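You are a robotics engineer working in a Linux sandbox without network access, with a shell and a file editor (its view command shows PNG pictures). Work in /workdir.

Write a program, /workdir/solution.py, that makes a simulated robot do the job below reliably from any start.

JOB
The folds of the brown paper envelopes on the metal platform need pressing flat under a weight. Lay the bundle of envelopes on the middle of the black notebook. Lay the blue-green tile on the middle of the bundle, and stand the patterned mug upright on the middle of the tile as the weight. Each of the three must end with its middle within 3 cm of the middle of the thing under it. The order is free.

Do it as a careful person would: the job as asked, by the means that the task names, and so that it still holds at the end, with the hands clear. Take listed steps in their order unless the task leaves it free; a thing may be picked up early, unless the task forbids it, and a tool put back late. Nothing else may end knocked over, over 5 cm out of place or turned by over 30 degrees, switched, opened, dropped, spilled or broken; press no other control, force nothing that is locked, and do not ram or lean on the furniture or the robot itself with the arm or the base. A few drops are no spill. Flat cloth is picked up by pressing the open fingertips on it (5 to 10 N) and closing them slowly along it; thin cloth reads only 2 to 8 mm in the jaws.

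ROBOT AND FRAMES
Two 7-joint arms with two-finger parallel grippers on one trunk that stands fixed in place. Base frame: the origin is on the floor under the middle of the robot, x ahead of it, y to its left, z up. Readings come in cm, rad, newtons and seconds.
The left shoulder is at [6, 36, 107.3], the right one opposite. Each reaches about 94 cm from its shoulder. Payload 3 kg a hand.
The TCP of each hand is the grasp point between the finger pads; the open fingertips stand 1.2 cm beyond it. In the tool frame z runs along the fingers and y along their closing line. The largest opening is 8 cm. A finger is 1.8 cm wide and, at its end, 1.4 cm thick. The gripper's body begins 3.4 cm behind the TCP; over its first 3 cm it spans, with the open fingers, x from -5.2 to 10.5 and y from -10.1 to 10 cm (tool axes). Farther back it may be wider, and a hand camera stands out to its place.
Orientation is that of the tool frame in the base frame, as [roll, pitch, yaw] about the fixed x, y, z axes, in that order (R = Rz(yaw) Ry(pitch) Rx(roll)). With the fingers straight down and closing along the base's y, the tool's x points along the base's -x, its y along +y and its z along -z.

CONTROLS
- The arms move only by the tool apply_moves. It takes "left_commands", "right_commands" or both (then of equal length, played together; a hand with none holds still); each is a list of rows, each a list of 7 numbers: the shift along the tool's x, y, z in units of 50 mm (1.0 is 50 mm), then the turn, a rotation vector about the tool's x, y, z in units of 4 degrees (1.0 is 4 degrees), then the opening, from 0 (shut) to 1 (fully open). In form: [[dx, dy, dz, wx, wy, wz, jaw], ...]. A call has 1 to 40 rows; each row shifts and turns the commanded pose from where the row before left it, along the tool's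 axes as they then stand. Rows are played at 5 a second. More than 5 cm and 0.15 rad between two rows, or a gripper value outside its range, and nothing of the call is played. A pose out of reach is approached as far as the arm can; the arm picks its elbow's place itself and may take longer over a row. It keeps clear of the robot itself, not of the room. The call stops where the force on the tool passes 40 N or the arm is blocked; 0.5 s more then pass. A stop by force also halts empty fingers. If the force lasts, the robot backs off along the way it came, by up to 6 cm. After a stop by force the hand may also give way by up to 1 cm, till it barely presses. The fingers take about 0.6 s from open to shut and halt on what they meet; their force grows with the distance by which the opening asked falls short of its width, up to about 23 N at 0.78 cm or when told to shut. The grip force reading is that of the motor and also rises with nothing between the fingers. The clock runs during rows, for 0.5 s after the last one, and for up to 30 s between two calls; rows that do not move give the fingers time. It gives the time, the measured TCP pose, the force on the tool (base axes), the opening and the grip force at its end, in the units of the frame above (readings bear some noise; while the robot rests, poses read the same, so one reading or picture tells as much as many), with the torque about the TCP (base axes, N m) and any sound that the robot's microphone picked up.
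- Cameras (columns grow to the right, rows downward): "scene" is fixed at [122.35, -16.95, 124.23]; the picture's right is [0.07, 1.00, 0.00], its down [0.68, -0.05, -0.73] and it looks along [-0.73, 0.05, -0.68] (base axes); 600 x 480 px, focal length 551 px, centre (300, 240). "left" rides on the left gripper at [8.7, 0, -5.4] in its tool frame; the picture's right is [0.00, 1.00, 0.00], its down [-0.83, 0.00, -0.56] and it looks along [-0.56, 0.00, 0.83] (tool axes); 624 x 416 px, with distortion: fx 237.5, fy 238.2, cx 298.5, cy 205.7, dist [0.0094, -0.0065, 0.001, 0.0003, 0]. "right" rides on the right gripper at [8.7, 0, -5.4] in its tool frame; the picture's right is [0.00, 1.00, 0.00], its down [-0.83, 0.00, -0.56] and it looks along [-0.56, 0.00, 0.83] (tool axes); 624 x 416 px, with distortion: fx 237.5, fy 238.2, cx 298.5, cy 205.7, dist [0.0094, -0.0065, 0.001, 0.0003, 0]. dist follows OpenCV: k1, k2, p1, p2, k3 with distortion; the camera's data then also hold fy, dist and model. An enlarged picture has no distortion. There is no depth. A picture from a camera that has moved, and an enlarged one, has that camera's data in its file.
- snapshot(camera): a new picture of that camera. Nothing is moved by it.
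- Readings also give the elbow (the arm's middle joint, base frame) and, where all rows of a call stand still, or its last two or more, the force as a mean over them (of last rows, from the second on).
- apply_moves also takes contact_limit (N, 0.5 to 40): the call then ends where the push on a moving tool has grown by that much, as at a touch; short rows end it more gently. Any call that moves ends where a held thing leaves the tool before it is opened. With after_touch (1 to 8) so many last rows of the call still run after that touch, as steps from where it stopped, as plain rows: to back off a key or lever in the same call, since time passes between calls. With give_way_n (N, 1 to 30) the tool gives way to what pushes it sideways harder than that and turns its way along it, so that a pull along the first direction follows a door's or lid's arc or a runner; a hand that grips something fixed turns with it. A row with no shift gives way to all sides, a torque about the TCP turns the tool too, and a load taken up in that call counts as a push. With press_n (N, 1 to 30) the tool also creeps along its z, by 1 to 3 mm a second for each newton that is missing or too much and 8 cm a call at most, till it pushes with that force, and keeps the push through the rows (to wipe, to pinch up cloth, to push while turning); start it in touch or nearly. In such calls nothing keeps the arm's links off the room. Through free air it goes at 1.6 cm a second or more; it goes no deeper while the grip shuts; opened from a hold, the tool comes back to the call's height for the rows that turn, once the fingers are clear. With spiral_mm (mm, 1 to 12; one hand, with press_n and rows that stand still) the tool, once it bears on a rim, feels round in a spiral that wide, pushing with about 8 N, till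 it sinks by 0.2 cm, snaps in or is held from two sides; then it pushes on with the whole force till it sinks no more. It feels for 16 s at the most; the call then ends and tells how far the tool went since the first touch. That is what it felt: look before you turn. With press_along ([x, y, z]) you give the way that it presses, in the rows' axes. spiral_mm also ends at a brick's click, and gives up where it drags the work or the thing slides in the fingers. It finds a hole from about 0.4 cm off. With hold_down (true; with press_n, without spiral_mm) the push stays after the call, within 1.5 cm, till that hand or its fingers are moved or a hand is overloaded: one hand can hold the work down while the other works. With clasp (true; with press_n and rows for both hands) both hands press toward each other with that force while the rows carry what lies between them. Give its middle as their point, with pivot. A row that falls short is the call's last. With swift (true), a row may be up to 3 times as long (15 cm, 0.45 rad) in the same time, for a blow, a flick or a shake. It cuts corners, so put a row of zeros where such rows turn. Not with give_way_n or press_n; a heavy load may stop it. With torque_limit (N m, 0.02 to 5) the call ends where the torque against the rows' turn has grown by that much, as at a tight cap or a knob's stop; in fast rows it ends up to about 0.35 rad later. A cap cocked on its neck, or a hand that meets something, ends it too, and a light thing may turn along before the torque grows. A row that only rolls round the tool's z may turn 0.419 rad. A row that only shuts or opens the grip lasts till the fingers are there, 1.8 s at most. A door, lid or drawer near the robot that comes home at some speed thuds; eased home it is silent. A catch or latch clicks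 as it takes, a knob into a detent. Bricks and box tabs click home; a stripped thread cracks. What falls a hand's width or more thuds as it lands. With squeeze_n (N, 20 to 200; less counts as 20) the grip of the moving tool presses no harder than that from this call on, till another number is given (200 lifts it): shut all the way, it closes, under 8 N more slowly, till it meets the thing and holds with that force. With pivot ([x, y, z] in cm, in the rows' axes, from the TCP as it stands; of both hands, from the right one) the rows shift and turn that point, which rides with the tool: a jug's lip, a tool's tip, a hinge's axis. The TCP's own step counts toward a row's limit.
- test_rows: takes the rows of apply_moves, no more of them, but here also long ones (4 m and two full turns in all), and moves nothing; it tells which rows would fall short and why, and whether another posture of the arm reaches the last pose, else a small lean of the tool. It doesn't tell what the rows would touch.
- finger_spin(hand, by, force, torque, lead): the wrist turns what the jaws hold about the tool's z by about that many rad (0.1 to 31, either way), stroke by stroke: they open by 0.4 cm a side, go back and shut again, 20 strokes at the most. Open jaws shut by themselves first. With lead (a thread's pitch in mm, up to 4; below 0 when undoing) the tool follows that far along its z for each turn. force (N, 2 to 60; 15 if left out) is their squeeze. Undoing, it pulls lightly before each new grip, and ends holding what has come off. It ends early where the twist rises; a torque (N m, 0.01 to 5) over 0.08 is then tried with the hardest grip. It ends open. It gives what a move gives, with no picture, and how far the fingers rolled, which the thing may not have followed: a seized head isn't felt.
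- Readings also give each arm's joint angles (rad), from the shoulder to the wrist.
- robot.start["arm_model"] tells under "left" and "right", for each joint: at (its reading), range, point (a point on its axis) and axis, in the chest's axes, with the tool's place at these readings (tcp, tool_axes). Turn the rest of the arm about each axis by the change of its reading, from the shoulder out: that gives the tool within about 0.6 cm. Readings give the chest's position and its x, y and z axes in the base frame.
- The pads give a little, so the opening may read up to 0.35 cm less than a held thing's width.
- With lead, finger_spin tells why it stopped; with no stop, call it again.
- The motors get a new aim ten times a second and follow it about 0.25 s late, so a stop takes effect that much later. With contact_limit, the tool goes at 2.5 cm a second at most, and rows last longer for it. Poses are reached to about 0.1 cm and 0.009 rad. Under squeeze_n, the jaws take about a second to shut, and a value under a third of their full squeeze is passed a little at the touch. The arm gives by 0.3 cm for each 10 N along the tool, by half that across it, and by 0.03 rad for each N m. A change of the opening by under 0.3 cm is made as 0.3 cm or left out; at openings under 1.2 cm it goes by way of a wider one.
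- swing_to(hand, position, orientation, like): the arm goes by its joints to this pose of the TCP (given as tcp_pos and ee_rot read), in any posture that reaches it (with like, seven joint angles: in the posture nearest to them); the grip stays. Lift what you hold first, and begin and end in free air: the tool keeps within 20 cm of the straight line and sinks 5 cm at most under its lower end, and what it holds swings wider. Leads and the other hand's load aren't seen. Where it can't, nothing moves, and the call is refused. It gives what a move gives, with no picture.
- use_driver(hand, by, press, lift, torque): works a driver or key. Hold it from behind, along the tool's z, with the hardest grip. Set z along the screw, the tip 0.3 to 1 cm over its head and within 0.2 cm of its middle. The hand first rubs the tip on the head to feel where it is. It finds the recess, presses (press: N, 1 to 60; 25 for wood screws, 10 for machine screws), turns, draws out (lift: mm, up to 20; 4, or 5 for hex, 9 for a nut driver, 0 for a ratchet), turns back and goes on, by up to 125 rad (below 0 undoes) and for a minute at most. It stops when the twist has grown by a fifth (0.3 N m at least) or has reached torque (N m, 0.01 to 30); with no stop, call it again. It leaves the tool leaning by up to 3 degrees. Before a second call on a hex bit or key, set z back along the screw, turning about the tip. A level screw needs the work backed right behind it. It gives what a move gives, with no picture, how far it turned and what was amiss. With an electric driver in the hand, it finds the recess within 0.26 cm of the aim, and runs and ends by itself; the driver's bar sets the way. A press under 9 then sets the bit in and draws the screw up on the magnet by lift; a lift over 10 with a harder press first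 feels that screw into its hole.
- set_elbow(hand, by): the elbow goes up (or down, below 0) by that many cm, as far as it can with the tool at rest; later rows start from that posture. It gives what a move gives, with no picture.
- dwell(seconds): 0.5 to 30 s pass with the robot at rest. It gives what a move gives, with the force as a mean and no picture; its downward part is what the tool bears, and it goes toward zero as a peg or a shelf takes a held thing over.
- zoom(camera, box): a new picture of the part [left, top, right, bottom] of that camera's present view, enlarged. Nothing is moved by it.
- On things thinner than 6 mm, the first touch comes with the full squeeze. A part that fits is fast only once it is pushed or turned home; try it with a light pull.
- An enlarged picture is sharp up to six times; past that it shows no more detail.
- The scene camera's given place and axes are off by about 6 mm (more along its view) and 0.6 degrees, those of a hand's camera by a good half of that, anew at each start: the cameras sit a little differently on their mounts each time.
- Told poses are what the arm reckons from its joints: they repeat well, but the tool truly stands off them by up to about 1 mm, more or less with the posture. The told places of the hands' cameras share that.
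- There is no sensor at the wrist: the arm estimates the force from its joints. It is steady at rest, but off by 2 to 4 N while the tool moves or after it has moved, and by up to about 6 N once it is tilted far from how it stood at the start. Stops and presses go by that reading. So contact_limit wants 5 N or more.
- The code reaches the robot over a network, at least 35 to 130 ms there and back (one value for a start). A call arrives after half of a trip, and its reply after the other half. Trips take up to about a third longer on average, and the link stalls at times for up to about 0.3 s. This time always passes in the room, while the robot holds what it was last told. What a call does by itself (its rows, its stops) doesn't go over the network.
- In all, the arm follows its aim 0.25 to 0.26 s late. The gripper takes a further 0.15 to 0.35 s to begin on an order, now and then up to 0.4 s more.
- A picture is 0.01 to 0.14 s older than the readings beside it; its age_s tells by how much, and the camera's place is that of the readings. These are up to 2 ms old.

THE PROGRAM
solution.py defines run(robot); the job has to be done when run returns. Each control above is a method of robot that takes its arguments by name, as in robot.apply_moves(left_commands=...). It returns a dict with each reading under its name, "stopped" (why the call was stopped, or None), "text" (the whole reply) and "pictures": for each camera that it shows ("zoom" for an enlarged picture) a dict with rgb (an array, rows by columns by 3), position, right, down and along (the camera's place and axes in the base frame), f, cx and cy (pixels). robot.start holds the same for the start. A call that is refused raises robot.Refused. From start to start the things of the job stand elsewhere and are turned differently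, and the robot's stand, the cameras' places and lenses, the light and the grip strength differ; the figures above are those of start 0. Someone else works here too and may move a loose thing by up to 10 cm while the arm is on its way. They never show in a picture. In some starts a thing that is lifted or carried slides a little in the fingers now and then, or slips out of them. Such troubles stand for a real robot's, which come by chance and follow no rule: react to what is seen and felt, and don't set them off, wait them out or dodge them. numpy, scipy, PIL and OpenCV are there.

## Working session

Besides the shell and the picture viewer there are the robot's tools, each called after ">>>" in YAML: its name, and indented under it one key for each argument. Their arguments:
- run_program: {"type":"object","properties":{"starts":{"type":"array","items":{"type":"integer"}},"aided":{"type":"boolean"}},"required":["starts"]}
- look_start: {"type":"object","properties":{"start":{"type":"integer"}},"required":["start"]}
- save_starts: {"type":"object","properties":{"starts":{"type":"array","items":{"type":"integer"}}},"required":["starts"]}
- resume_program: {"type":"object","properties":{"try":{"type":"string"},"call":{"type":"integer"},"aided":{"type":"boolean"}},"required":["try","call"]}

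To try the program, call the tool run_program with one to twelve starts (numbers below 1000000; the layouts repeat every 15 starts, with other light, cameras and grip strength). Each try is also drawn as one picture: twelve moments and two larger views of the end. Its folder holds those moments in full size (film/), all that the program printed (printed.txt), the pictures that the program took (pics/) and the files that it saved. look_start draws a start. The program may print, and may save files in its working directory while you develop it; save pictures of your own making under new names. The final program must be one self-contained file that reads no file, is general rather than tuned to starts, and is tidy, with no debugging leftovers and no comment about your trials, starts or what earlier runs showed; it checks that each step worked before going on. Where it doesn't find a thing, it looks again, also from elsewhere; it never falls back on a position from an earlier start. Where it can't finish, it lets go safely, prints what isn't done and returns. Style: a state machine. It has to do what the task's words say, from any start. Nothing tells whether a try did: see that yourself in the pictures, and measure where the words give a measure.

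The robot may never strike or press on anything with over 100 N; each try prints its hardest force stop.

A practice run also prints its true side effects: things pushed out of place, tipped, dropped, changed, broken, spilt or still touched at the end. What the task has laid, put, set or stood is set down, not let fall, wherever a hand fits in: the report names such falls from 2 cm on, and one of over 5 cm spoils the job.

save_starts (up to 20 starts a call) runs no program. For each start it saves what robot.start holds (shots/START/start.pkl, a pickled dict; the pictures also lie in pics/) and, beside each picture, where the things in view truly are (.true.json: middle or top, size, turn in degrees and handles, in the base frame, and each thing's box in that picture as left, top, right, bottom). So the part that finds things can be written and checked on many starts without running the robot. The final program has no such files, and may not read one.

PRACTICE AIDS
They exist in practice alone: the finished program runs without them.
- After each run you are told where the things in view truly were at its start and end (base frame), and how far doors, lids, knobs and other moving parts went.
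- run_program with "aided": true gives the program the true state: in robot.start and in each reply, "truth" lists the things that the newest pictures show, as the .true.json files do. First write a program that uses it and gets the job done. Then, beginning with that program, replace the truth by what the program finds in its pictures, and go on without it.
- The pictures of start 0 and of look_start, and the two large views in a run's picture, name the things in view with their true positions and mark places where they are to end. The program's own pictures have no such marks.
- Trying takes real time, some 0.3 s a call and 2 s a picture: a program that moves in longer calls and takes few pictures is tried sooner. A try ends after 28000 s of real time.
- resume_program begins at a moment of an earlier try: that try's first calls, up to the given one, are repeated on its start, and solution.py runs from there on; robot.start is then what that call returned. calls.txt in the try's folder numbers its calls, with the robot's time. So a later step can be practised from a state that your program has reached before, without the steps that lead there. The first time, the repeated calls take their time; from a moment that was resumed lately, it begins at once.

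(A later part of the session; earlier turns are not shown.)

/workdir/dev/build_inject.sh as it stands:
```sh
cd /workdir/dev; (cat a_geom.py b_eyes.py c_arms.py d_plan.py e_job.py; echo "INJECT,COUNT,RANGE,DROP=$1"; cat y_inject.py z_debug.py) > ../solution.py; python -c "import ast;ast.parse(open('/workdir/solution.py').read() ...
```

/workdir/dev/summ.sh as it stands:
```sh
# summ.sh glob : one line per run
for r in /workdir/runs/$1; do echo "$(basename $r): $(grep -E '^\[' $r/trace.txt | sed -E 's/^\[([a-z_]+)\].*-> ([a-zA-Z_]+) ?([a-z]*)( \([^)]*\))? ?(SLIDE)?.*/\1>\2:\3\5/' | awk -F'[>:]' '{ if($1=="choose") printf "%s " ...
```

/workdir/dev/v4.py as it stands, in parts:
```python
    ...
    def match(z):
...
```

```bash
cd /workdir/runs; python - <<'E'
import glob,re,os
tot=dict(runs=0,tl=0,ts=0,ml=0,ms=0,msag=0,bl=0,bs=0)
for r in sorted(glob.glob('0*')):
    f=r+'/trace.txt' if os.path.exists(r+'/trace.txt') else r+'/printed.txt'
    if not os.path.exists(f): continue
    t=open(f).read(); cur=None; ev=[]; sag=0; n=dict(tile=0,mug=0,bundle=0)
    for l in t.split('\n'):
        m=re.search(r'-> approach (\w+)',l)
        if m: cur=m.group(1)
        if re.match(r'\[grip\].*-> carry',l) and cur: n[cur]+=1; leg=0
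        elif cur and re.match(r'\s+[lr] \[',l) and n[cur]: leg+=1
        if 'left the tool' in l: ev.append('%s@leg%d/row%s'%(cur,leg,re.search(r'row (\d+)',l).group(1)))
        m=re.search(r'sag \[\s*([-\d.]+)',l)
        if m and float(m.group(1))>0.4: ev.append('sag%s@leg%d'%(m.group(1),leg))
    if n['bundle']:
        tot['runs']+=1; tot['tl']+=n['tile']; tot['ml']+=n['mug']; tot['bl']+=n['bundle']
        for k,p in(('ts','tile'),('ms','mug'),('msag','sag'),('bs','bundle')): tot[k]+=sum(e.startswith(p) for e in ev)
        if ev: print(r,n,ev)
print(tot)
E
```

```text
012_start7 {'tile': 3, 'mug': 1, 'bundle': 1} ['tile@leg2/row10', 'tile@leg2/row5']
013_start10 {'tile': 2, 'mug': 1, 'bundle': 1} ['tile@leg6/row5']
013_start9 {'tile': 4, 'mug': 1, 'bundle': 1} ['tile@leg3/row9', 'tile@leg1/row5', 'tile@leg2/row8']
017_start20 {'tile': 2, 'mug': 2, 'bundle': 1} ['tile@leg2/row10', 'mug@leg1/row9']
017_start23 {'tile': 3, 'mug': 1, 'bundle': 1} ['tile@leg2/row7', 'tile@leg2/row7']
018_start3 {'tile': 4, 'mug': 1, 'bundle': 2} ['bundle@leg2/row7']
019_start4 {'tile': 10, 'mug': 1, 'bundle': 1} ['tile@leg3/row6', 'tile@leg1/row7', 'tile@leg3/row1', 'tile@leg1/row7', 'tile@leg1/row4', 'tile@leg1/row6']
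019_start6 {'tile': 5, 'mug': 1, 'bundle': 1} ['tile@leg1/row6']
019_start7 {'tile': 5, 'mug': 1, 'bundle': 1} ['tile@leg3/row4']
019_start9 {'tile': 4, 'mug': 0, 'bundle': 1} ['tile@leg1/row5']
021_start17 {'tile': 1, 'mug': 1, 'bundle': 1} ['sag0.7@leg4']
021_start25 {'tile': 3, 'mug': 1, 'bundle': 1} ['tile@leg1/row8', 'tile@leg3/row5']
021_start28 {'tile': 2, 'mug': 1, 'bundle': 1} ['tile@leg1/row6']
021_start30 {'tile': 1, 'mug': 1, 'bundle': 1} ['sag0.9@leg1', 'sag0.5@leg4']
021_start31 {'tile': 4, 'mug': 1, 'bundle': 1} ['tile@leg1/row5', 'tile@leg3/row5', 'tile@leg2/row8']
021_start32 {'tile': 2, 'mug': 1, 'bundle': 1} ['tile@leg1/row6']
022_start30 {'tile': 2, 'mug': 1, 'bundle': 1} ['tile@leg6/row6']
022_start38 {'tile': 2, 'mug': 1, 'bundle': 1} ['tile@leg1/row7']
022_start41 {'tile': 1, 'mug': 1, 'bundle': 1} ['sag1.3@leg2']
023_start0 {'tile': 2, 'mug': 1, 'bundle': 1} ['tile@leg6/row6', 'sag0.8@leg1']
023_start10 {'tile': 1, 'mug': 2, 'bundle': 1} ['sag0.9@leg1']
023_start14 {'tile': 1, 'mug': 2, 'bundle': 2} ['bundle@leg1/row5']
023_start2 {'tile': 1, 'mug': 3, 'bundle': 1} ['sag1.6@leg1', 'sag1.4@leg2', 'sag1.5@leg3', 'sag1.5@leg4']
{'runs': 71, 'tl': 133, 'ts': 28, 'ml': 84, 'ms': 1, 'msag': 10, 'bl': 76, 'bs': 2}
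```

```bash
cd /workdir/runs; grep -B8 -A14 'left the tool' 023_start14/trace.txt | cut -c1-230; grep -A70 -m1 INJECT 023_start2/trace.txt | grep -E "sag|choose|TOUCH|look.*n\(" | cut -c1-200;  cd ../dev; sh build_inject.sh "BUNDLE,2,(4,14),False"
```

```text
[approach] t=65 cpu=1.3 -> grip
      l [66.23, 6.88, 60.4] F[-0.6, -0.1, 1.1] w2.99 | r [58.23, -17.99, 60.37] F[1.3, 0.9, 0.9] w2.96 sq -0.8 span 26.13  
      l [66.33, 6.96, 60.11] F[0.3, -1.2, 0.0] w2.99 | r [58.24, -18.01, 60.15] F[1.0, 0.0, 0.6] w2.96 sq -0.7 span 26.25  
      l [66.31, 6.93, 58.18] F[1.2, 0.9, 0.8] w2.99 | r [58.3, -17.98, 58.21] F[0.1, 0.4, 2.5] w2.96 sq 0.4 span 26.17 stopped in row 16 (right hand): TOUCH 
      l [66.26, 6.97, 58.19] F[1.0, -0.3, 1.6] w2.99 | r [58.14, -18.0, 58.22] F[0.2, 0.5, 0.8] w2.96 sq -0.3 span 26.26  
      l [66.25, 6.14, 58.18] F[0.0, 1.4, 0.7] w2.99 | r [58.16, -17.16, 58.21] F[1.0, -1.0, 0.6] w2.96 sq 1.0 span 24.66  
      l [66.25, 5.87, 58.22] F[3.5, 9.2, -0.1] w3.04 | r [58.25, -16.85, 58.21] F[-5.2, -12.1, 5.2] w2.99 sq 11.5 span 24.09  
[grip] t=76 cpu=0.0 -> carry
      l [66.24, 6.02, 59.88] F[-0.7, -0.7, 0.8] w3.02 | r [58.12, -16.81, 59.72] F[0.2, 0.7, 1.7] w2.96 sq -0.8 span 24.23 stopped in row 5 (left hand): the held thing left the tool 
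[carry] t=78 cpu=0.0 -> set_down
[set_down] t=78 cpu=0.0 -> release
[release] t=79 cpu=0.0 -> withdraw
[withdraw] t=83 cpu=0.0 -> survey
    look8 n(43.6 5.1 56.8 y53 t0) b(62.2 -5.6 56.8 y43 t0) t(67.1 -24.0 56.8 y45 t0) m(31.3 14.2 56.8 y125 t0) rim 0.85@29 0.39@38 handle 3.2/1.4
[survey] t=88 cpu=0.6 -> choose
[choose] t=88 cpu=0.1 -> approach bundle ('left', 'right') carry goal(43.6 5.1 58.1 y33 t0) score 7.1 (66.4 5.9 58.4 y88 t16) (58.0 -17.1 58.4 y-92 t16)
    look9 b(62.2 -5.6 56.8 y43 t0) m= rim 0.37@19 0.52@52
    look10 b(62.2 -5.6 56.8 y43 t0) m? rim 0.15@41 0.00@66
    look11 b(62.3 -5.6 56.8 y43 t0) m? rim 0.00@53 0.00@66
    look12 b(62.2 -5.6 56.8 y43 t0) m? rim 0.00@53 0.00@66
[approach] t=100 cpu=1.3 -> grip
      l [66.62, 6.86, 60.37] F[0.3, 0.4, -0.8] w3.02 | r [57.96, -18.07, 60.49] F[-0.7, 0.5, 0.6] w3.02 sq 0.1 span 26.39  
      l [66.62, 6.87, 60.3] F[0.4, -0.9, -0.5] w3.02 | r [57.77, -18.1, 60.3] F[0.1, 0.3, 1.0] w3.02 sq -0.5 span 26.49  
[choose] t=195 cpu=0.3 -> approach mug ('right',) carry goal(42.2 15.3 60.4 y123 t0) score 7.7 (43.0 14.9 65.1 y-145 t7)
    sag [-0.1   0.87  0.11] 
    sag [-0.1   0.95  0.07] 
    look35 n(50.1 4.7 56.9 y-45 t0) b(50.1 4.6 58.2 y24 t0) t(50.2 4.7 59.6 y3 t0) m(40.6 16.9 56.9 y170 t0){OFF -1.8 -0.3 0.0 y47 t-15} rim 0.74@31 0.40@37 handle 0.3/0.2
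[find_handle] t=263 cpu=1.6 -> choose
[choose] t=263 cpu=0.3 -> approach mug ('right',) carry goal(49.4 4.6 60.4 y3 t0) score 8.0 (37.0 16.1 65.1 y-80 t7)
    sag [1.6  0.23 0.19] {OFF 2.7 0.2 0.9 y-116 t-17}
    sag [1.4  0.23 0.19] {OFF 2.7 -0.0 0.8 y-116 t-17}
    sag [1.5  0.22 0.18] {OFF 2.8 -0.2 0.9 y-116 t-17}
    sag [1.5  0.19 0.18] {OFF 2.7 -0.4 0.8 y-116 t-17}
      r [45.66, 4.42, 69.53] F[0.6, -1.0, -2.5] w0.50  stopped in row 7 (right hand): TOUCH 
      r [45.65, 4.42, 69.53] F[0.6, -0.2, -2.7] w0.50  stopped in row 4 (right hand): TOUCH 
    look48 n(50.2 4.7 56.9 y-44 t0) b(50.2 4.7 58.2 y23 t0) t(50.2 4.8 59.6 y3 t0) m(49.1 2.2 60.4 y115 t0) rim 0.84@28 0.76@36 handle 1.1/0.6
[find_handle] t=326 cpu=0.3 -> choose
[choose] t=326 cpu=0.2 -> approach mug ('right',) carry goal(50.5 4.0 60.4 y113 t0) score 7.6 (50.0 -1.6 68.6 y-160 t7)
```

>>> run_program:
  starts: [0,1,2,3,4,5,7,8,10,11,13,14]
  aided: true

```text
start 0: the program ran to its end; ended at 472 s after 365 calls; force stops 0; side effects: none; picture: runs/024_start0/film.png
truly, at the start (base frame, cm): bundle of envelopes middle [64.3, -8.5, 57.5], turned 45.0 degrees; notebook middle [53.7, 8.4, 57.5], turned 45.0 degrees; glazed tile middle [78.7, -24.9, 57.2], turned 45.0 degrees; patterned mug middle [40.2, 21.9, 62.1], turned 127.0 degrees
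truly, at the end (base frame, cm): bundle of envelopes middle [53.8, 8.3, 58.8], turned 56.0 degrees; notebook middle [53.7, 8.5, 57.5], turned 45.0 degrees; glazed tile middle [53.9, 8.4, 59.9], turned 56.0 degrees; patterned mug middle [53.2, 9.1, 65.6], turned 135.0 degrees
Done; offsets in cm: bundle 0.2, tile 0.2, mug 1.2

start 1: the program ran to its end; ended at 839 s after 595 calls; force stops 0; side effects: none; picture: runs/024_start1/film.png
truly, at the start (base frame, cm): bundle of envelopes middle [56.9, -7.6, 57.5], turned 45.0 degrees; notebook middle [46.6, 8.5, 57.5], turned 45.0 degrees; glazed tile middle [74.0, -24.7, 57.2], turned 45.0 degrees; patterned mug middle [35.9, 24.0, 62.1], turned 127.0 degrees
truly, at the end (base frame, cm): bundle of envelopes middle [47.2, 11.6, 58.8], turned -103.0 degrees; notebook middle [47.3, 11.6, 57.5], turned 55.0 degrees; glazed tile middle [47.0, 11.7, 59.9], turned 87.0 degrees; patterned mug middle [46.4, 13.0, 65.6], turned 118.0 degrees
Done; offsets in cm: bundle 0.3, tile 0.2, mug 1.4

start 2: the program ran to its end; ended at 267 s after 206 calls; force stops 0; side effects: none; picture: runs/024_start2/film.png
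truly, at the start (base frame, cm): bundle of envelopes middle [61.1, -15.5, 57.5], turned 45.0 degrees; notebook middle [50.1, 4.9, 57.5], turned 45.0 degrees; glazed tile middle [70.8, -27.2, 57.2], turned 45.0 degrees; patterned mug middle [39.8, 19.8, 62.1], turned 127.0 degrees
truly, at the end (base frame, cm): bundle of envelopes middle [49.9, 4.6, 58.8], turned 21.0 degrees; notebook middle [49.8, 4.0, 57.5], turned 44.0 degrees; glazed tile middle [49.8, 4.4, 59.9], turned 1.0 degrees; patterned mug middle [48.9, 5.0, 65.6], turned 134.0 degrees
Done; offsets in cm: bundle 0.4, tile 0.2, mug 1.1

start 3: the program ran to its end; ended at 322 s after 259 calls; force stops 0; side effects: none; picture: runs/024_start3/film.png
truly, at the start (base frame, cm): bundle of envelopes middle [62.6, -5.4, 57.5], turned 45.0 degrees; notebook middle [49.4, 9.9, 57.5], turned 57.0 degrees; glazed tile middle [75.2, -21.9, 57.2], turned 45.0 degrees; patterned mug middle [31.1, 23.7, 62.1], turned 127.0 degrees
truly, at the end (base frame, cm): bundle of envelopes middle [49.4, 9.1, 58.8], turned 40.0 degrees; notebook middle [49.5, 9.1, 57.5], turned 56.0 degrees; glazed tile middle [49.6, 8.9, 59.9], turned 39.0 degrees; patterned mug middle [49.0, 9.6, 65.6], turned 127.0 degrees
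Done; offsets in cm: bundle 0.2, tile 0.5, mug 1.0

start 4: the program ran to its end; ended at 308 s after 234 calls; force stops 0; side effects: none; picture: runs/024_start4/film.png
truly, at the start (base frame, cm): bundle of envelopes middle [60.2, -8.2, 57.5], turned 45.0 degrees; notebook middle [43.9, 4.2, 57.5], turned -134.0 degrees; glazed tile middle [69.3, -25.5, 57.2], turned 45.0 degrees; patterned mug middle [31.8, 19.2, 62.1], turned 127.0 degrees
truly, at the end (base frame, cm): bundle of envelopes middle [43.6, 3.9, 58.8], turned 12.0 degrees; notebook middle [43.7, 4.1, 57.5], turned -135.0 degrees; glazed tile middle [43.7, 3.9, 59.9], turned 12.0 degrees; patterned mug middle [42.9, 4.6, 65.6], turned 130.0 degrees
Done; offsets in cm: bundle 0.4, tile 0.4, mug 1.2

start 5: the program ran to its end; ended at 305 s after 231 calls; force stops 0; side effects: none; picture: runs/024_start5/film.png
truly, at the start (base frame, cm): bundle of envelopes middle [62.4, -12.3, 57.5], turned 45.0 degrees; notebook middle [46.6, 8.5, 57.5], turned 45.0 degrees; glazed tile middle [71.8, -21.0, 57.2], turned 45.0 degrees; patterned mug middle [34.5, 22.4, 62.1], turned 127.0 degrees
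truly, at the end (base frame, cm): bundle of envelopes middle [46.5, 8.8, 58.8], turned 31.0 degrees; notebook middle [46.5, 8.0, 57.5], turned 44.0 degrees; glazed tile middle [46.6, 8.9, 59.9], turned 1.0 degrees; patterned mug middle [46.0, 9.8, 65.6], turned 134.0 degrees
Done; offsets in cm: bundle 0.8, tile 0.1, mug 1.3

start 7: the program ran to its end; ended at 1205 s after 892 calls; force stops 0; side effects: none; picture: runs/024_start7/film.png
truly, at the start (base frame, cm): bundle of envelopes middle [57.7, -9.3, 57.5], turned 45.0 degrees; notebook middle [46.6, 8.5, 57.5], turned 45.0 degrees; glazed tile middle [66.9, -20.3, 57.2], turned 45.0 degrees; patterned mug middle [27.5, 19.0, 62.1], turned 127.0 degrees; hop-up platform middle [51.6, -1.4, 28.4], turned -59.0 degrees
truly, at the end (base frame, cm): bundle of envelopes middle [46.7, 8.6, 58.8], turned 22.0 degrees; notebook middle [46.7, 8.2, 57.5], turned 45.0 degrees; glazed tile middle [69.4, -24.5, 57.2], turned 45.0 degrees; patterned mug middle [62.0, -7.0, 62.1], turned 130.0 degrees
Stopped: the tile could not be put in place. Not seen in place: tile, mug.

start 8: the program ran to its end; ended at 281 s after 215 calls; force stops 0; side effects: none; picture: runs/024_start8/film.png
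truly, at the start (base frame, cm): bundle of envelopes middle [61.0, -7.2, 57.5], turned 45.0 degrees; notebook middle [43.2, 2.2, 57.5], turned -142.0 degrees; glazed tile middle [73.3, -23.7, 57.2], turned 45.0 degrees; patterned mug middle [38.0, 25.2, 62.1], turned 127.0 degrees
truly, at the end (base frame, cm): bundle of envelopes middle [43.3, 1.5, 58.8], turned 16.0 degrees; notebook middle [43.2, 2.2, 57.5], turned -142.0 degrees; glazed tile middle [43.5, 1.5, 59.9], turned 14.0 degrees; patterned mug middle [42.7, 2.3, 65.6], turned 133.0 degrees
Done; offsets in cm: bundle 0.5, tile 0.0, mug 1.2

start 10: the program ran to its end; ended at 269 s after 219 calls; force stops 0; side effects: none; picture: runs/024_start10/film.png
truly, at the start (base frame, cm): bundle of envelopes middle [63.0, -6.9, 57.5], turned 45.0 degrees; notebook middle [48.8, 12.6, 57.5], turned -27.0 degrees; glazed tile middle [71.0, -27.5, 57.2], turned 45.0 degrees; patterned mug middle [32.9, 23.1, 62.1], turned 127.0 degrees
truly, at the end (base frame, cm): bundle of envelopes middle [49.1, 11.7, 58.8], turned 40.0 degrees; notebook middle [48.8, 12.3, 57.5], turned -28.0 degrees; glazed tile middle [49.1, 11.2, 59.9], turned 40.0 degrees; patterned mug middle [48.6, 12.0, 65.6], turned 125.0 degrees
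Done; offsets in cm: bundle 0.7, tile 0.3, mug 1.0

start 11: the program ran to its end; ended at 325 s after 250 calls; force stops 0; side effects: none; picture: runs/024_start11/film.png
truly, at the start (base frame, cm): bundle of envelopes middle [58.5, 4.2, 57.5], turned 45.0 degrees; notebook middle [48.5, 19.3, 57.5], turned -48.0 degrees; glazed tile middle [70.6, -14.0, 57.2], turned 45.0 degrees; patterned mug middle [28.6, 23.8, 62.1], turned 127.0 degrees
truly, at the end (base frame, cm): bundle of envelopes middle [49.0, 19.2, 58.8], turned 28.0 degrees; notebook middle [48.3, 18.8, 57.5], turned -48.0 degrees; glazed tile middle [49.3, 19.2, 59.9], turned 28.0 degrees; patterned mug middle [48.9, 20.0, 65.6], turned 124.0 degrees
Done; offsets in cm: bundle 0.8, tile 0.3, mug 1.2

start 13: the program ran to its end; ended at 271 s after 217 calls; force stops 0; side effects: none; picture: runs/024_start13/film.png
truly, at the start (base frame, cm): bundle of envelopes middle [58.0, -11.1, 57.5], turned 45.0 degrees; notebook middle [45.3, 16.9, 57.5], turned -60.0 degrees; glazed tile middle [67.0, -23.5, 57.2], turned 45.0 degrees; patterned mug middle [25.8, 23.2, 62.1], turned 127.0 degrees
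truly, at the end (base frame, cm): bundle of envelopes middle [45.5, 16.2, 58.8], turned 68.0 degrees; notebook middle [45.4, 17.0, 57.5], turned -59.0 degrees; glazed tile middle [45.2, 15.9, 59.9], turned 68.0 degrees; patterned mug middle [44.6, 16.7, 65.6], turned 129.0 degrees
Done; offsets in cm: bundle 0.5, tile 0.3, mug 1.1

start 14: the program ran to its end; ended at 374 s after 283 calls; force stops 0; side effects: none; picture: runs/024_start14/film.png
truly, at the start (base frame, cm): bundle of envelopes middle [62.2, -5.4, 57.5], turned 45.0 degrees; notebook middle [44.2, 4.9, 57.5], turned 144.0 degrees; glazed tile middle [67.1, -23.9, 57.2], turned 45.0 degrees; patterned mug middle [30.4, 15.8, 62.1], turned 127.0 degrees
truly, at the end (base frame, cm): bundle of envelopes middle [44.1, 4.9, 58.8], turned 40.0 degrees; notebook middle [44.2, 4.9, 57.5], turned 143.0 degrees; glazed tile middle [44.0, 4.9, 59.9], turned 12.0 degrees; patterned mug middle [42.8, 5.3, 65.6], turned 145.0 degrees
Done; offsets in cm: bundle 0.3, tile 0.1, mug 1.5
```

```bash
cd /workdir/dev; sh summ.sh '024*'; for s in 7 1 0; do echo == $s; grep -E "^\[choose|INJECT|look.* n\(.*b\(|left the|SHORT|NOTE" /workdir/runs/024_start$s/trace.txt | sed -E 's/ rim.*//; s/cpu=[0-9.]+ -> approach//' | cut -c1-190 | head -44; done
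```

```text
024_start0: H <bundleSLIDE> <bundle> <bundle> <bundle> <tile> A! <tile> <tile> <bundle> <tile> <mug> finish  z=56.80
024_start1: H <bundleSLIDE> <bundle> <bundle> G! <bundle> <bundle> A! H <bundle> A! H <bundle> <bundle> <bundle> <bundle> <bundle> <bundle> <bundle> A! H <bundle> <bundle> A! H <bundle> <bundle> A! H <bundle> <tile> <mug> finish  z=56.81
024_start10: H <bundle> <bundle> <bundle> <tile> <mug> finish  z=56.80
024_start11: H <bundle> <bundleSLIDE> <bundle> <bundle> <tile> A! <tile> <mug> finish  z=56.80
024_start13: H <bundle> <bundle> <bundle> <tile> <mug> finish  z=56.80
024_start14: H <bundle> A! <bundle> <bundle> <bundle> <bundle> <bundle> <tile> <mug> H finish  z=56.82
024_start2: <bundle> H <bundle> <bundle> <tile> <mug> finish  z=56.87
024_start3: H <bundle> A! <bundle> <bundle> <bundle> G! <bundle> <tile> <mug> finish  z=56.83
024_start4: H <bundle> <bundle> G! <bundle> <bundle> <tile> <mug> finish  z=56.80
024_start5: <bundle> H <bundle> <bundle> <tile> <mug> A! H <mug> finish  z=56.83
024_start7: H <bundle> <bundle> <mug> <mug> <bundle> <tileSLIDE> <mug> <mug> <mug> <mug> <mug> <mug> <mug> <mug> <mug> <mug> <mug> <mug> <mug> <mug> <mug> <mug> <mug> <mug> <mug> give_up  z=56.83
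024_start8: <bundle> <bundle> H <bundle> <tile> <mug> finish  z=56.83
== 7
    look0 n(46.7 8.3 57.0 y-45 t0) b(57.7 -9.2 57.0 y45 t0) t(66.8 -20.2 57.0 y44 t0) m(28.7 17.4 57.0 y125 t0)
    look2 n(46.8 8.4 56.8 y-45 t0) b(57.7 -9.2 56.8 y45 t0) t(66.8 -20.2 56.8 y44 t0) m(28.7 17.7 56.8 y125 t0)
INJECT 6.756674887652489 (46.3 1.7 58.1 y45 t0)
[choose] t=54  bundle ('left', 'right') carry goal(46.3 1.7 58.1 y45 t0) score 5.8 (61.6 2.3 58.3 y90 t8) (53.8 -20.8 58.3 y-90 t8)
    look11 n(46.7 8.3 56.8 y-45 t0) b(46.4 2.1 58.1 y44 t0) t(66.9 -20.3 56.8 y45 t0) m(28.7 17.4 56.8 y125 t0)
INJECT 7.700352213603832 (44.3 1.0 58.1 y45 t0)
[choose] t=97  bundle ('left', 'right') carry goal(44.3 1.0 58.1 y45 t0) score 7.8 (50.5 13.5 59.6 y89 t8) (42.2 -9.4 59.6 y-91 t8)
    look16 n(46.7 8.4 56.8 y-45 t0) b(44.1 1.5 58.3 y42 t7){OFF -0.1 0.2 0.2 y1 t7} t(66.8 -20.2 56.8 y44 t0) m(28.7 17.7 56.8 y125 t0)
[choose] t=135  mug ('right',) carry goal(52.8 -14.4 56.8 y125 t0) score 9.3 (31.9 15.6 65.0 y-123 t7)
    look29 n(46.7 8.4 56.8 y-45 t0) b(44.5 1.5 58.1 y40 t0) t(66.9 -20.3 56.8 y45 t0) m(53.0 -14.7 56.8 y125 t0)
[choose] t=201  mug ('right',) carry goal(58.0 -11.4 56.8 y125 t0) score 9.7 (55.1 -17.8 65.0 y-145 t7)
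    look35 n(46.7 8.4 56.8 y-45 t0) b(44.4 1.5 58.1 y40 t0) t(66.9 -20.3 56.8 y44 t0) m(58.1 -11.6 56.8 y125 t0)
[choose] t=248  bundle ('left', 'right') carry goal(46.7 8.4 58.1 y25 t0) score 7.6 (49.2 12.6 59.6 y85 t8) (39.5 -9.7 59.6 y-95 t8)
    look41 n(46.8 8.1 56.8 y-45 t0) b(46.9 8.5 58.1 y21 t0) t(66.9 -20.3 56.8 y44 t0) m(58.2 -11.3 56.8 y130 t0)
[choose] t=288  tile ('right',) SLIDE goal(69.4 -24.6 56.8 y44 t0) score 0.0 (66.9 -20.3 58.8 y-46 t0)
    look46 n(46.8 8.1 56.8 y-45 t0) b(46.8 8.5 58.1 y21 t0) t(69.3 -24.5 56.8 y44 t0) m(58.3 -11.5 56.8 y130 t0)
[choose] t=322  mug ('right',) carry goal(63.2 -8.4 56.8 y130 t0) score 10.8 (60.7 -14.3 65.0 y-140 t7)
    look52 n(46.8 8.1 56.8 y-45 t0) b(46.9 8.5 58.1 y21 t0) t(69.3 -24.5 56.8 y44 t0) m(63.5 -8.5 56.8 y130 t0)
[choose] t=369  mug ('right',) carry goal(58.0 -11.4 56.8 y130 t0) score 10.7 (65.9 -11.3 65.0 y-140 t7)
    look58 n(46.8 8.1 56.8 y-45 t0) b(46.8 8.5 58.1 y21 t0) t(69.3 -24.5 56.8 y44 t0) m(58.1 -11.6 56.8 y130 t0)
[choose] t=415  mug ('right',) carry goal(63.2 -8.4 56.8 y130 t0) score 10.8 (60.5 -14.4 65.0 y-140 t7)
    look64 n(46.9 8.2 56.8 y-44 t0) b(46.8 8.5 58.1 y21 t0) t(69.3 -24.5 56.8 y44 t0) m(63.4 -8.3 56.8 y130 t0)
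[choose] t=461  mug ('right',) carry goal(58.0 -11.4 56.8 y130 t0) score 10.7 (65.8 -11.2 65.0 y-140 t7)
    look71 n(46.8 8.1 56.8 y-45 t0) b(46.8 8.6 58.1 y20 t0) t(69.3 -24.5 56.8 y44 t0) m(57.9 -11.2 56.8 y130 t0)
[choose] t=509  mug ('right',) carry goal(63.2 -8.4 56.8 y130 t0) score 10.8 (60.3 -14.1 65.0 y-140 t7)
    look77 n(46.9 8.2 56.8 y-45 t0) b(46.8 8.5 58.1 y21 t0) t(69.3 -24.5 56.8 y44 t0) m(63.5 -8.2 56.8 y130 t0)
[choose] t=555  mug ('right',) carry goal(58.0 -11.4 56.8 y130 t0) score 10.7 (65.9 -11.1 65.0 y-140 t7)
    look83 n(46.8 8.2 56.8 y-45 t0) b(46.8 8.6 58.1 y20 t0) t(69.3 -24.5 56.8 y45 t0) m=
[choose] t=602  mug ('right',) carry goal(63.2 -8.4 56.8 y130 t0) score 10.8 (60.4 -14.3 65.0 y-140 t7)
    look89 n(46.8 8.1 56.8 y-45 t0) b(46.8 8.5 58.1 y21 t0) t(69.3 -24.5 56.8 y44 t0) m=
[choose] t=648  mug ('right',) carry goal(58.0 -11.4 56.8 y130 t0) score 10.7 (65.6 -11.3 65.0 y-140 t7)
    look95 n(46.8 8.1 56.8 y-45 t0) b(46.8 8.5 58.1 y21 t0) t(69.3 -24.5 56.8 y44 t0) m(58.2 -11.3 56.8 y130 t0)
[choose] t=695  mug ('right',) carry goal(63.2 -8.4 56.8 y130 t0) score 10.9 (60.6 -14.2 65.0 y-140 t7)
    look101 n(46.9 8.3 56.8 y-44 t0) b(46.8 8.5 58.1 y21 t0) t(69.3 -24.5 56.8 y44 t0) m(63.5 -8.5 56.8 y130 t0)
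[choose] t=740  mug ('right',) carry goal(58.0 -11.4 56.8 y130 t0) score 10.7 (65.9 -11.3 65.0 y-140 t7)
    look107 n(46.8 8.1 56.8 y-45 t0) b(46.8 8.6 58.1 y20 t0) t(69.4 -24.5 56.8 y44 t0) m(58.3 -11.5 56.8 y130 t0)
[choose] t=786  mug ('right',) carry goal(63.2 -8.4 56.8 y130 t0) score 10.8 (60.7 -14.3 65.0 y-140 t7)
    look113 n(46.8 8.2 56.8 y-45 t0) b(46.8 8.5 58.1 y20 t0) t(69.3 -24.5 56.8 y45 t0) m(63.5 -8.5 56.8 y130 t0)
[choose] t=831  mug ('right',) carry goal(58.0 -11.4 56.8 y130 t0) score 10.7 (65.9 -11.3 65.0 y-140 t7)
    look119 n(46.8 8.2 56.8 y-45 t0) b(46.8 8.6 58.1 y20 t0) t(69.3 -24.5 56.8 y45 t0) m(58.3 -11.5 56.8 y130 t0)
[choose] t=878  mug ('right',) carry goal(63.2 -8.4 56.8 y130 t0) score 10.9 (60.7 -14.3 65.0 y-140 t7)
    look125 n(46.9 8.3 56.8 y-44 t0) b(46.9 8.5 58.1 y21 t0) t(69.3 -24.5 56.8 y44 t0) m(63.5 -8.5 56.8 y130 t0)
[choose] t=923  mug ('right',) carry goal(58.0 -11.4 56.8 y130 t0) score 10.7 (65.9 -11.3 65.0 y-140 t7)
    look131 n(46.8 8.2 56.8 y-45 t0) b(46.8 8.5 58.1 y21 t0) t(69.3 -24.5 56.8 y44 t0) m(57.9 -11.2 56.8 y130 t0)
== 1
    look0 n(46.5 8.4 57.0 y-45 t0) b(56.8 -7.5 57.0 y45 t0) t(73.6 -24.4 57.0 y45 t0) m(36.8 22.5 57.0 y125 t0)
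    look2 n(46.5 8.5 56.8 y-45 t0) b(56.9 -7.5 56.8 y45 t0) t(73.8 -24.5 56.8 y45 t0) m(37.0 22.6 56.8 y125 t0)
[choose] t=52  bundle ('right',) SLIDE goal(58.6 -10.6 56.8 y45 t0) score 0.0 (56.9 -7.5 59.4 y-135 t0)
    look8 n(46.5 8.5 56.8 y-45 t0) b(58.7 -10.4 56.8 y45 t0) t(73.7 -24.5 56.8 y45 t0) m(37.0 22.6 56.8 y125 t0)
INJECT 6.626187279605247 (51.9 4.7 58.1 y25 t0)
[choose] t=82  bundle ('left', 'right') carry goal(51.9 4.7 58.1 y25 t0) score 7.4 (62.6 1.1 58.2 y90 t8) (54.7 -21.9 58.2 y-90 t8)
      l [60.38, 11.86, 60.42] F[2.2, 5.1, -1.0] w2.16 | r [46.2, -8.31, 60.06] F[-1.9, -3.1, 0.2] w3.02 sq 4.5 span 24.66 stopped in row 4 (left hand): the held thing left the tool 
    look16 n(46.6 8.5 56.8 y-45 t0) b(53.2 1.9 58.1 y28 t0) t(73.7 -24.5 56.8 y45 t0) m=
INJECT 7.886817048068365 (52.1 2.8 58.1 y25 t0)
[choose] t=124  bundle ('left', 'right') carry goal(52.1 2.8 58.1 y25 t0) score 7.6 (60.3 11.7 59.5 y73 t8) (46.1 -8.0 59.5 y-107 t8)
    look21 n(47.2 11.7 56.8 y-35 t0) b(61.0 -0.1 57.6 y-10 t4) t(73.7 -24.5 56.8 y45 t0) m=
INJECT 11.104462323575982 (56.8 6.1 58.1 y-105 t0)
[choose] t=160  bundle ('left', 'right') carry goal(56.8 6.1 58.1 y-105 t0) score 3.0 (51.3 7.1 59.8 y125 t5) (70.8 -7.3 58.3 y-55 t12)
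    look28 n(47.2 11.7 56.8 y-34 t0) b(55.5 6.5 58.1 y-105 t0) t(73.7 -24.5 56.8 y45 t0) m(37.1 22.5 56.8 y125 t0)
[choose] t=204  bundle ('left', 'right') carry goal(47.2 11.7 58.1 y-104 t0) score 7.5 (63.5 15.6 59.5 y30 t8) (47.6 -2.7 59.5 y-150 t8)
    look30 n(47.3 11.9 56.8 y-33 t0) b(55.5 6.5 58.1 y-105 t0) t(73.8 -24.4 56.8 y45 t0) m(37.0 22.6 56.8 y125 t0)
[choose] t=232  bundle ('left', 'right') carry goal(47.3 11.9 58.1 y-113 t0) score 7.4 (63.5 15.7 59.5 y30 t8) (47.5 -2.7 59.5 y-150 t8)
    look33 n(47.3 11.6 56.8 y-35 t0) b(55.5 6.5 58.1 y-104 t0) t(73.7 -24.5 56.8 y45 t0) m(37.0 22.6 56.8 y125 t0)
[choose] t=260  bundle ('left', 'right') carry goal(47.3 11.6 58.1 y-105 t0) score 7.5 (63.4 15.7 59.5 y31 t8) (47.6 -2.7 59.5 y-149 t8)
    look41 n(47.3 11.8 56.8 y-34 t0) b(56.4 6.9 58.1 y-105 t0){OFF 0.5 0.6 0.0 y-1 t0} t(73.8 -24.5 56.8 y45 t0) m(37.0 22.6 56.8 y125 t0)
[choose] t=303  bundle ('left', 'right') carry goal(47.3 11.8 58.1 y-104 t0) score 7.5 (64.3 16.1 59.5 y30 t8) (48.4 -2.3 59.5 y-150 t8)
    look48 n(47.3 11.7 56.8 y-35 t0) b(56.5 6.7 58.1 y-104 t0) t(73.8 -24.5 56.8 y45 t0) m(37.0 22.2 56.8 y126 t0)
[choose] t=347  bundle ('left', 'right') carry goal(47.3 11.7 58.1 y-105 t0) score 7.5 (64.4 16.0 59.5 y31 t8) (48.7 -2.5 59.5 y-149 t8)
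    look55 n(47.3 11.6 56.8 y-35 t0) b(56.9 6.3 58.1 y-106 t8){OFF 0.7 0.2 -0.2 y-2 t-0} t(73.7 -24.5 56.8 y45 t0) m(37.0 22.6 56.8 y125 t0)
[choose] t=391  bundle ('left', 'right') carry goal(47.3 11.6 58.1 y-105 t0) score 7.4 (65.2 15.1 59.3 y30 t13) (48.9 -2.8 59.7 y-152 t8)
    look62 n(47.3 11.6 56.8 y-35 t0) b(57.1 6.0 58.0 y-106 t8){OFF 0.8 0.2 -0.1 y-2 t-0} t(73.7 -24.5 56.8 y45 t0) m(37.0 22.2 56.8 y126 t0)
[choose] t=435  bundle ('left', 'right') carry goal(47.3 11.6 58.1 y-105 t0) score 7.4 (65.4 14.9 59.2 y30 t13) (49.1 -3.1 59.6 y-151 t8)
    look69 n(47.3 11.6 56.8 y-35 t0) b(57.3 6.1 58.0 y-106 t8){OFF 0.7 0.2 -0.1 y-2 t-0} t(73.8 -24.4 56.8 y44 t0) m(37.0 22.2 56.8 y126 t0)
[choose] t=480  bundle ('left', 'right') carry goal(47.3 11.6 58.1 y-105 t0) score 7.4 (65.6 15.0 59.2 y30 t13) (49.3 -3.0 59.6 y-152 t8)
    look76 n(47.3 11.6 56.8 y-35 t0) b(57.5 5.9 58.0 y-106 t7){OFF 0.7 0.2 -0.1 y-2 t-1} t(73.8 -24.5 56.8 y45 t0) m(37.0 22.2 56.8 y126 t0)
[choose] t=527  bundle ('left', 'right') carry goal(47.3 11.6 58.1 y-105 t0) score 7.4 (65.7 14.8 59.2 y30 t13) (49.5 -3.2 59.6 y-151 t8)
    look78 n(47.2 11.7 56.8 y-34 t0) b(56.5 6.0 58.1 y-104 t8) t(73.7 -24.5 56.8 y45 t0) m(37.1 22.5 56.8 y125 t0)
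[choose] t=555  bundle ('left', 'right') carry goal(47.2 11.7 58.1 y-104 t0) score 7.4 (64.5 15.1 59.3 y32 t13) (48.7 -3.4 59.6 y-150 t8)
    look86 n(47.3 11.8 56.8 y-35 t0) b(57.7 6.0 57.9 y-107 t7) t(73.7 -24.4 56.8 y45 t0) m(36.9 22.1 56.8 y126 t0)
[choose] t=600  bundle ('left', 'right') carry goal(47.3 11.8 58.1 y-105 t0) score 7.4 (66.0 14.8 59.2 y30 t13) (49.6 -3.1 59.6 y-152 t8)
    look88 n(47.2 11.6 56.8 y-35 t0) b(56.7 5.9 58.0 y-104 t8) t(73.7 -24.5 56.8 y45 t0) m(36.8 22.5 56.8 y125 t0)
[choose] t=629  bundle ('left', 'right') carry goal(47.2 11.6 58.1 y-105 t0) score 7.4 (64.7 15.0 59.3 y32 t13) (49.0 -3.4 59.6 y-150 t8)
    look96 n(47.2 11.7 56.8 y-35 t0) b(57.8 6.0 57.9 y-107 t7) t(73.7 -24.5 56.8 y45 t0) m(37.0 21.9 56.8 y126 t0)
[choose] t=672  bundle ('left', 'right') carry goal(47.2 11.7 58.1 y-105 t0) score 7.4 (66.2 14.8 59.1 y29 t13) (49.7 -3.0 59.6 y-152 t8)
    look98 n(47.2 11.7 56.8 y-35 t0) b(56.9 6.0 58.0 y-105 t8) t(73.7 -24.5 56.8 y45 t0) m(37.1 22.5 56.8 y125 t0)
[choose] t=701  bundle ('left', 'right') carry goal(47.2 11.7 58.1 y-105 t0) score 7.4 (65.1 15.0 59.3 y31 t13) (49.0 -3.2 59.6 y-151 t8)
    look106 n(47.1 11.7 56.8 y-35 t0) b(47.0 11.8 58.1 y-103 t0) t(73.8 -24.5 56.8 y45 t0) m(37.0 22.6 56.8 y125 t0)
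[choose] t=742  tile ('right',) carry goal(47.0 11.8 59.5 y87 t0) score 7.1 (73.8 -24.5 58.1 y-135 t0)
    look116 n(47.1 11.6 56.8 y-34 t0) b(47.1 11.7 58.1 y-103 t0) t(46.9 11.9 59.5 y88 t0) m(37.1 22.5 56.8 y125 t0)
== 0
    look0 n(53.8 8.4 56.5 y-45 t0) b(64.4 -8.7 56.5 y45 t0) t(78.8 -25.2 56.5 y45 t0) m(41.4 20.6 56.5 y125 t0)
    look2 n(53.8 8.3 56.8 y-45 t0) b(64.2 -8.6 56.8 y45 t0) t(78.6 -25.0 56.8 y45 t0) m=
[choose] t=55  bundle ('right',) SLIDE goal(65.2 -10.3 56.8 y45 t0) score 0.0 (64.2 -8.6 59.4 y-135 t0)
    look8 n(53.8 8.2 56.8 y-45 t0) b(64.8 -10.5 56.8 y45 t0) t(78.7 -25.0 56.8 y45 t0) m(41.4 20.6 56.8 y125 t0)
INJECT 13.50986528399458 (62.4 -2.2 58.1 y35 t0)
[choose] t=84  bundle ('left', 'right') carry goal(62.4 -2.2 58.1 y35 t0) score 6.4 (68.7 1.2 58.3 y90 t16) (61.0 -22.1 58.3 y-90 t16)
    look15 n(53.7 8.3 56.8 y-45 t0) b(62.4 -2.0 57.7 y33 t7) t(78.6 -25.0 56.8 y44 t0) m=
INJECT 6.333920989238575 (57.6 3.4 58.1 y35 t0)
[choose] t=126  bundle ('left', 'right') carry goal(57.6 3.4 58.1 y35 t0) score 7.4 (68.7 8.4 59.5 y79 t7) (56.3 -12.5 58.8 y-103 t13)
    look21 n(53.7 8.3 56.8 y-45 t0) b(57.4 3.7 58.1 y33 t0) t(78.6 -25.0 56.8 y45 t0) m=
[choose] t=166  bundle ('left', 'right') carry goal(53.7 8.3 58.1 y35 t0) score 7.6 (63.6 14.1 59.5 y78 t8) (51.2 -6.8 59.5 y-102 t8)
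    look27 n(53.8 8.2 56.8 y-45 t0) b(53.7 8.5 58.1 y31 t0) t(78.6 -25.0 56.8 y45 t0) m=
[choose] t=204  tile ('right',) carry goal(53.7 8.5 59.5 y41 t0) score 6.6 (78.3 -25.3 58.4 y-135 t20)
    look31 n(53.7 8.2 56.8 y-45 t0) b(53.6 8.6 58.1 y30 t0) t(77.1 -19.6 56.8 y44 t0) m=
[choose] t=226  tile ('right',) carry goal(53.6 8.6 59.5 y40 t0) score 6.7 (76.8 -19.9 58.4 y-136 t20)
    look40 n(53.8 8.3 56.8 y-45 t0) b(50.0 10.4 58.1 y54 t0) t(53.8 8.5 59.5 y40 t0) m=
[choose] t=276  tile ('right',) carry goal(65.4 -19.8 56.8 y40 t0) score 11.7 (53.8 8.5 60.8 y-140 t0)
    look49 n(53.7 8.3 56.8 y-45 t0) b(50.5 10.0 58.1 y53 t0) t(65.6 -19.5 56.8 y41 t0) m=
[choose] t=328  bundle ('left', 'right') carry goal(53.7 8.3 58.1 y55 t0) score 6.3 (61.4 15.5 59.6 y8 t16) (39.5 4.5 59.6 y-172 t16)
    look54 n(53.7 8.2 56.8 y-45 t0) b(53.9 8.3 58.1 y56 t0) t(65.6 -19.6 56.8 y41 t0) m=
[choose] t=370  tile ('right',) carry goal(53.9 8.3 59.5 y56 t0) score 7.7 (65.6 -19.6 58.1 y-139 t0)
    look63 n(53.7 8.2 56.8 y-45 t0) b(53.9 8.3 58.1 y56 t0) t(54.1 8.3 59.5 y56 t0) m=
[choose] t=417  mug ('left',) carry goal(54.5 7.7 60.3 y126 t0) score 7.6 (43.5 17.5 65.0 y35 t7)
    look74 n(53.7 8.2 56.8 y-45 t0) b(53.8 8.4 58.1 y56 t0) t(54.0 8.4 59.5 y57 t0) m(54.5 7.8 60.3 y135 t0)
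[choose] t=472 cpu=0.0 -> finish
```

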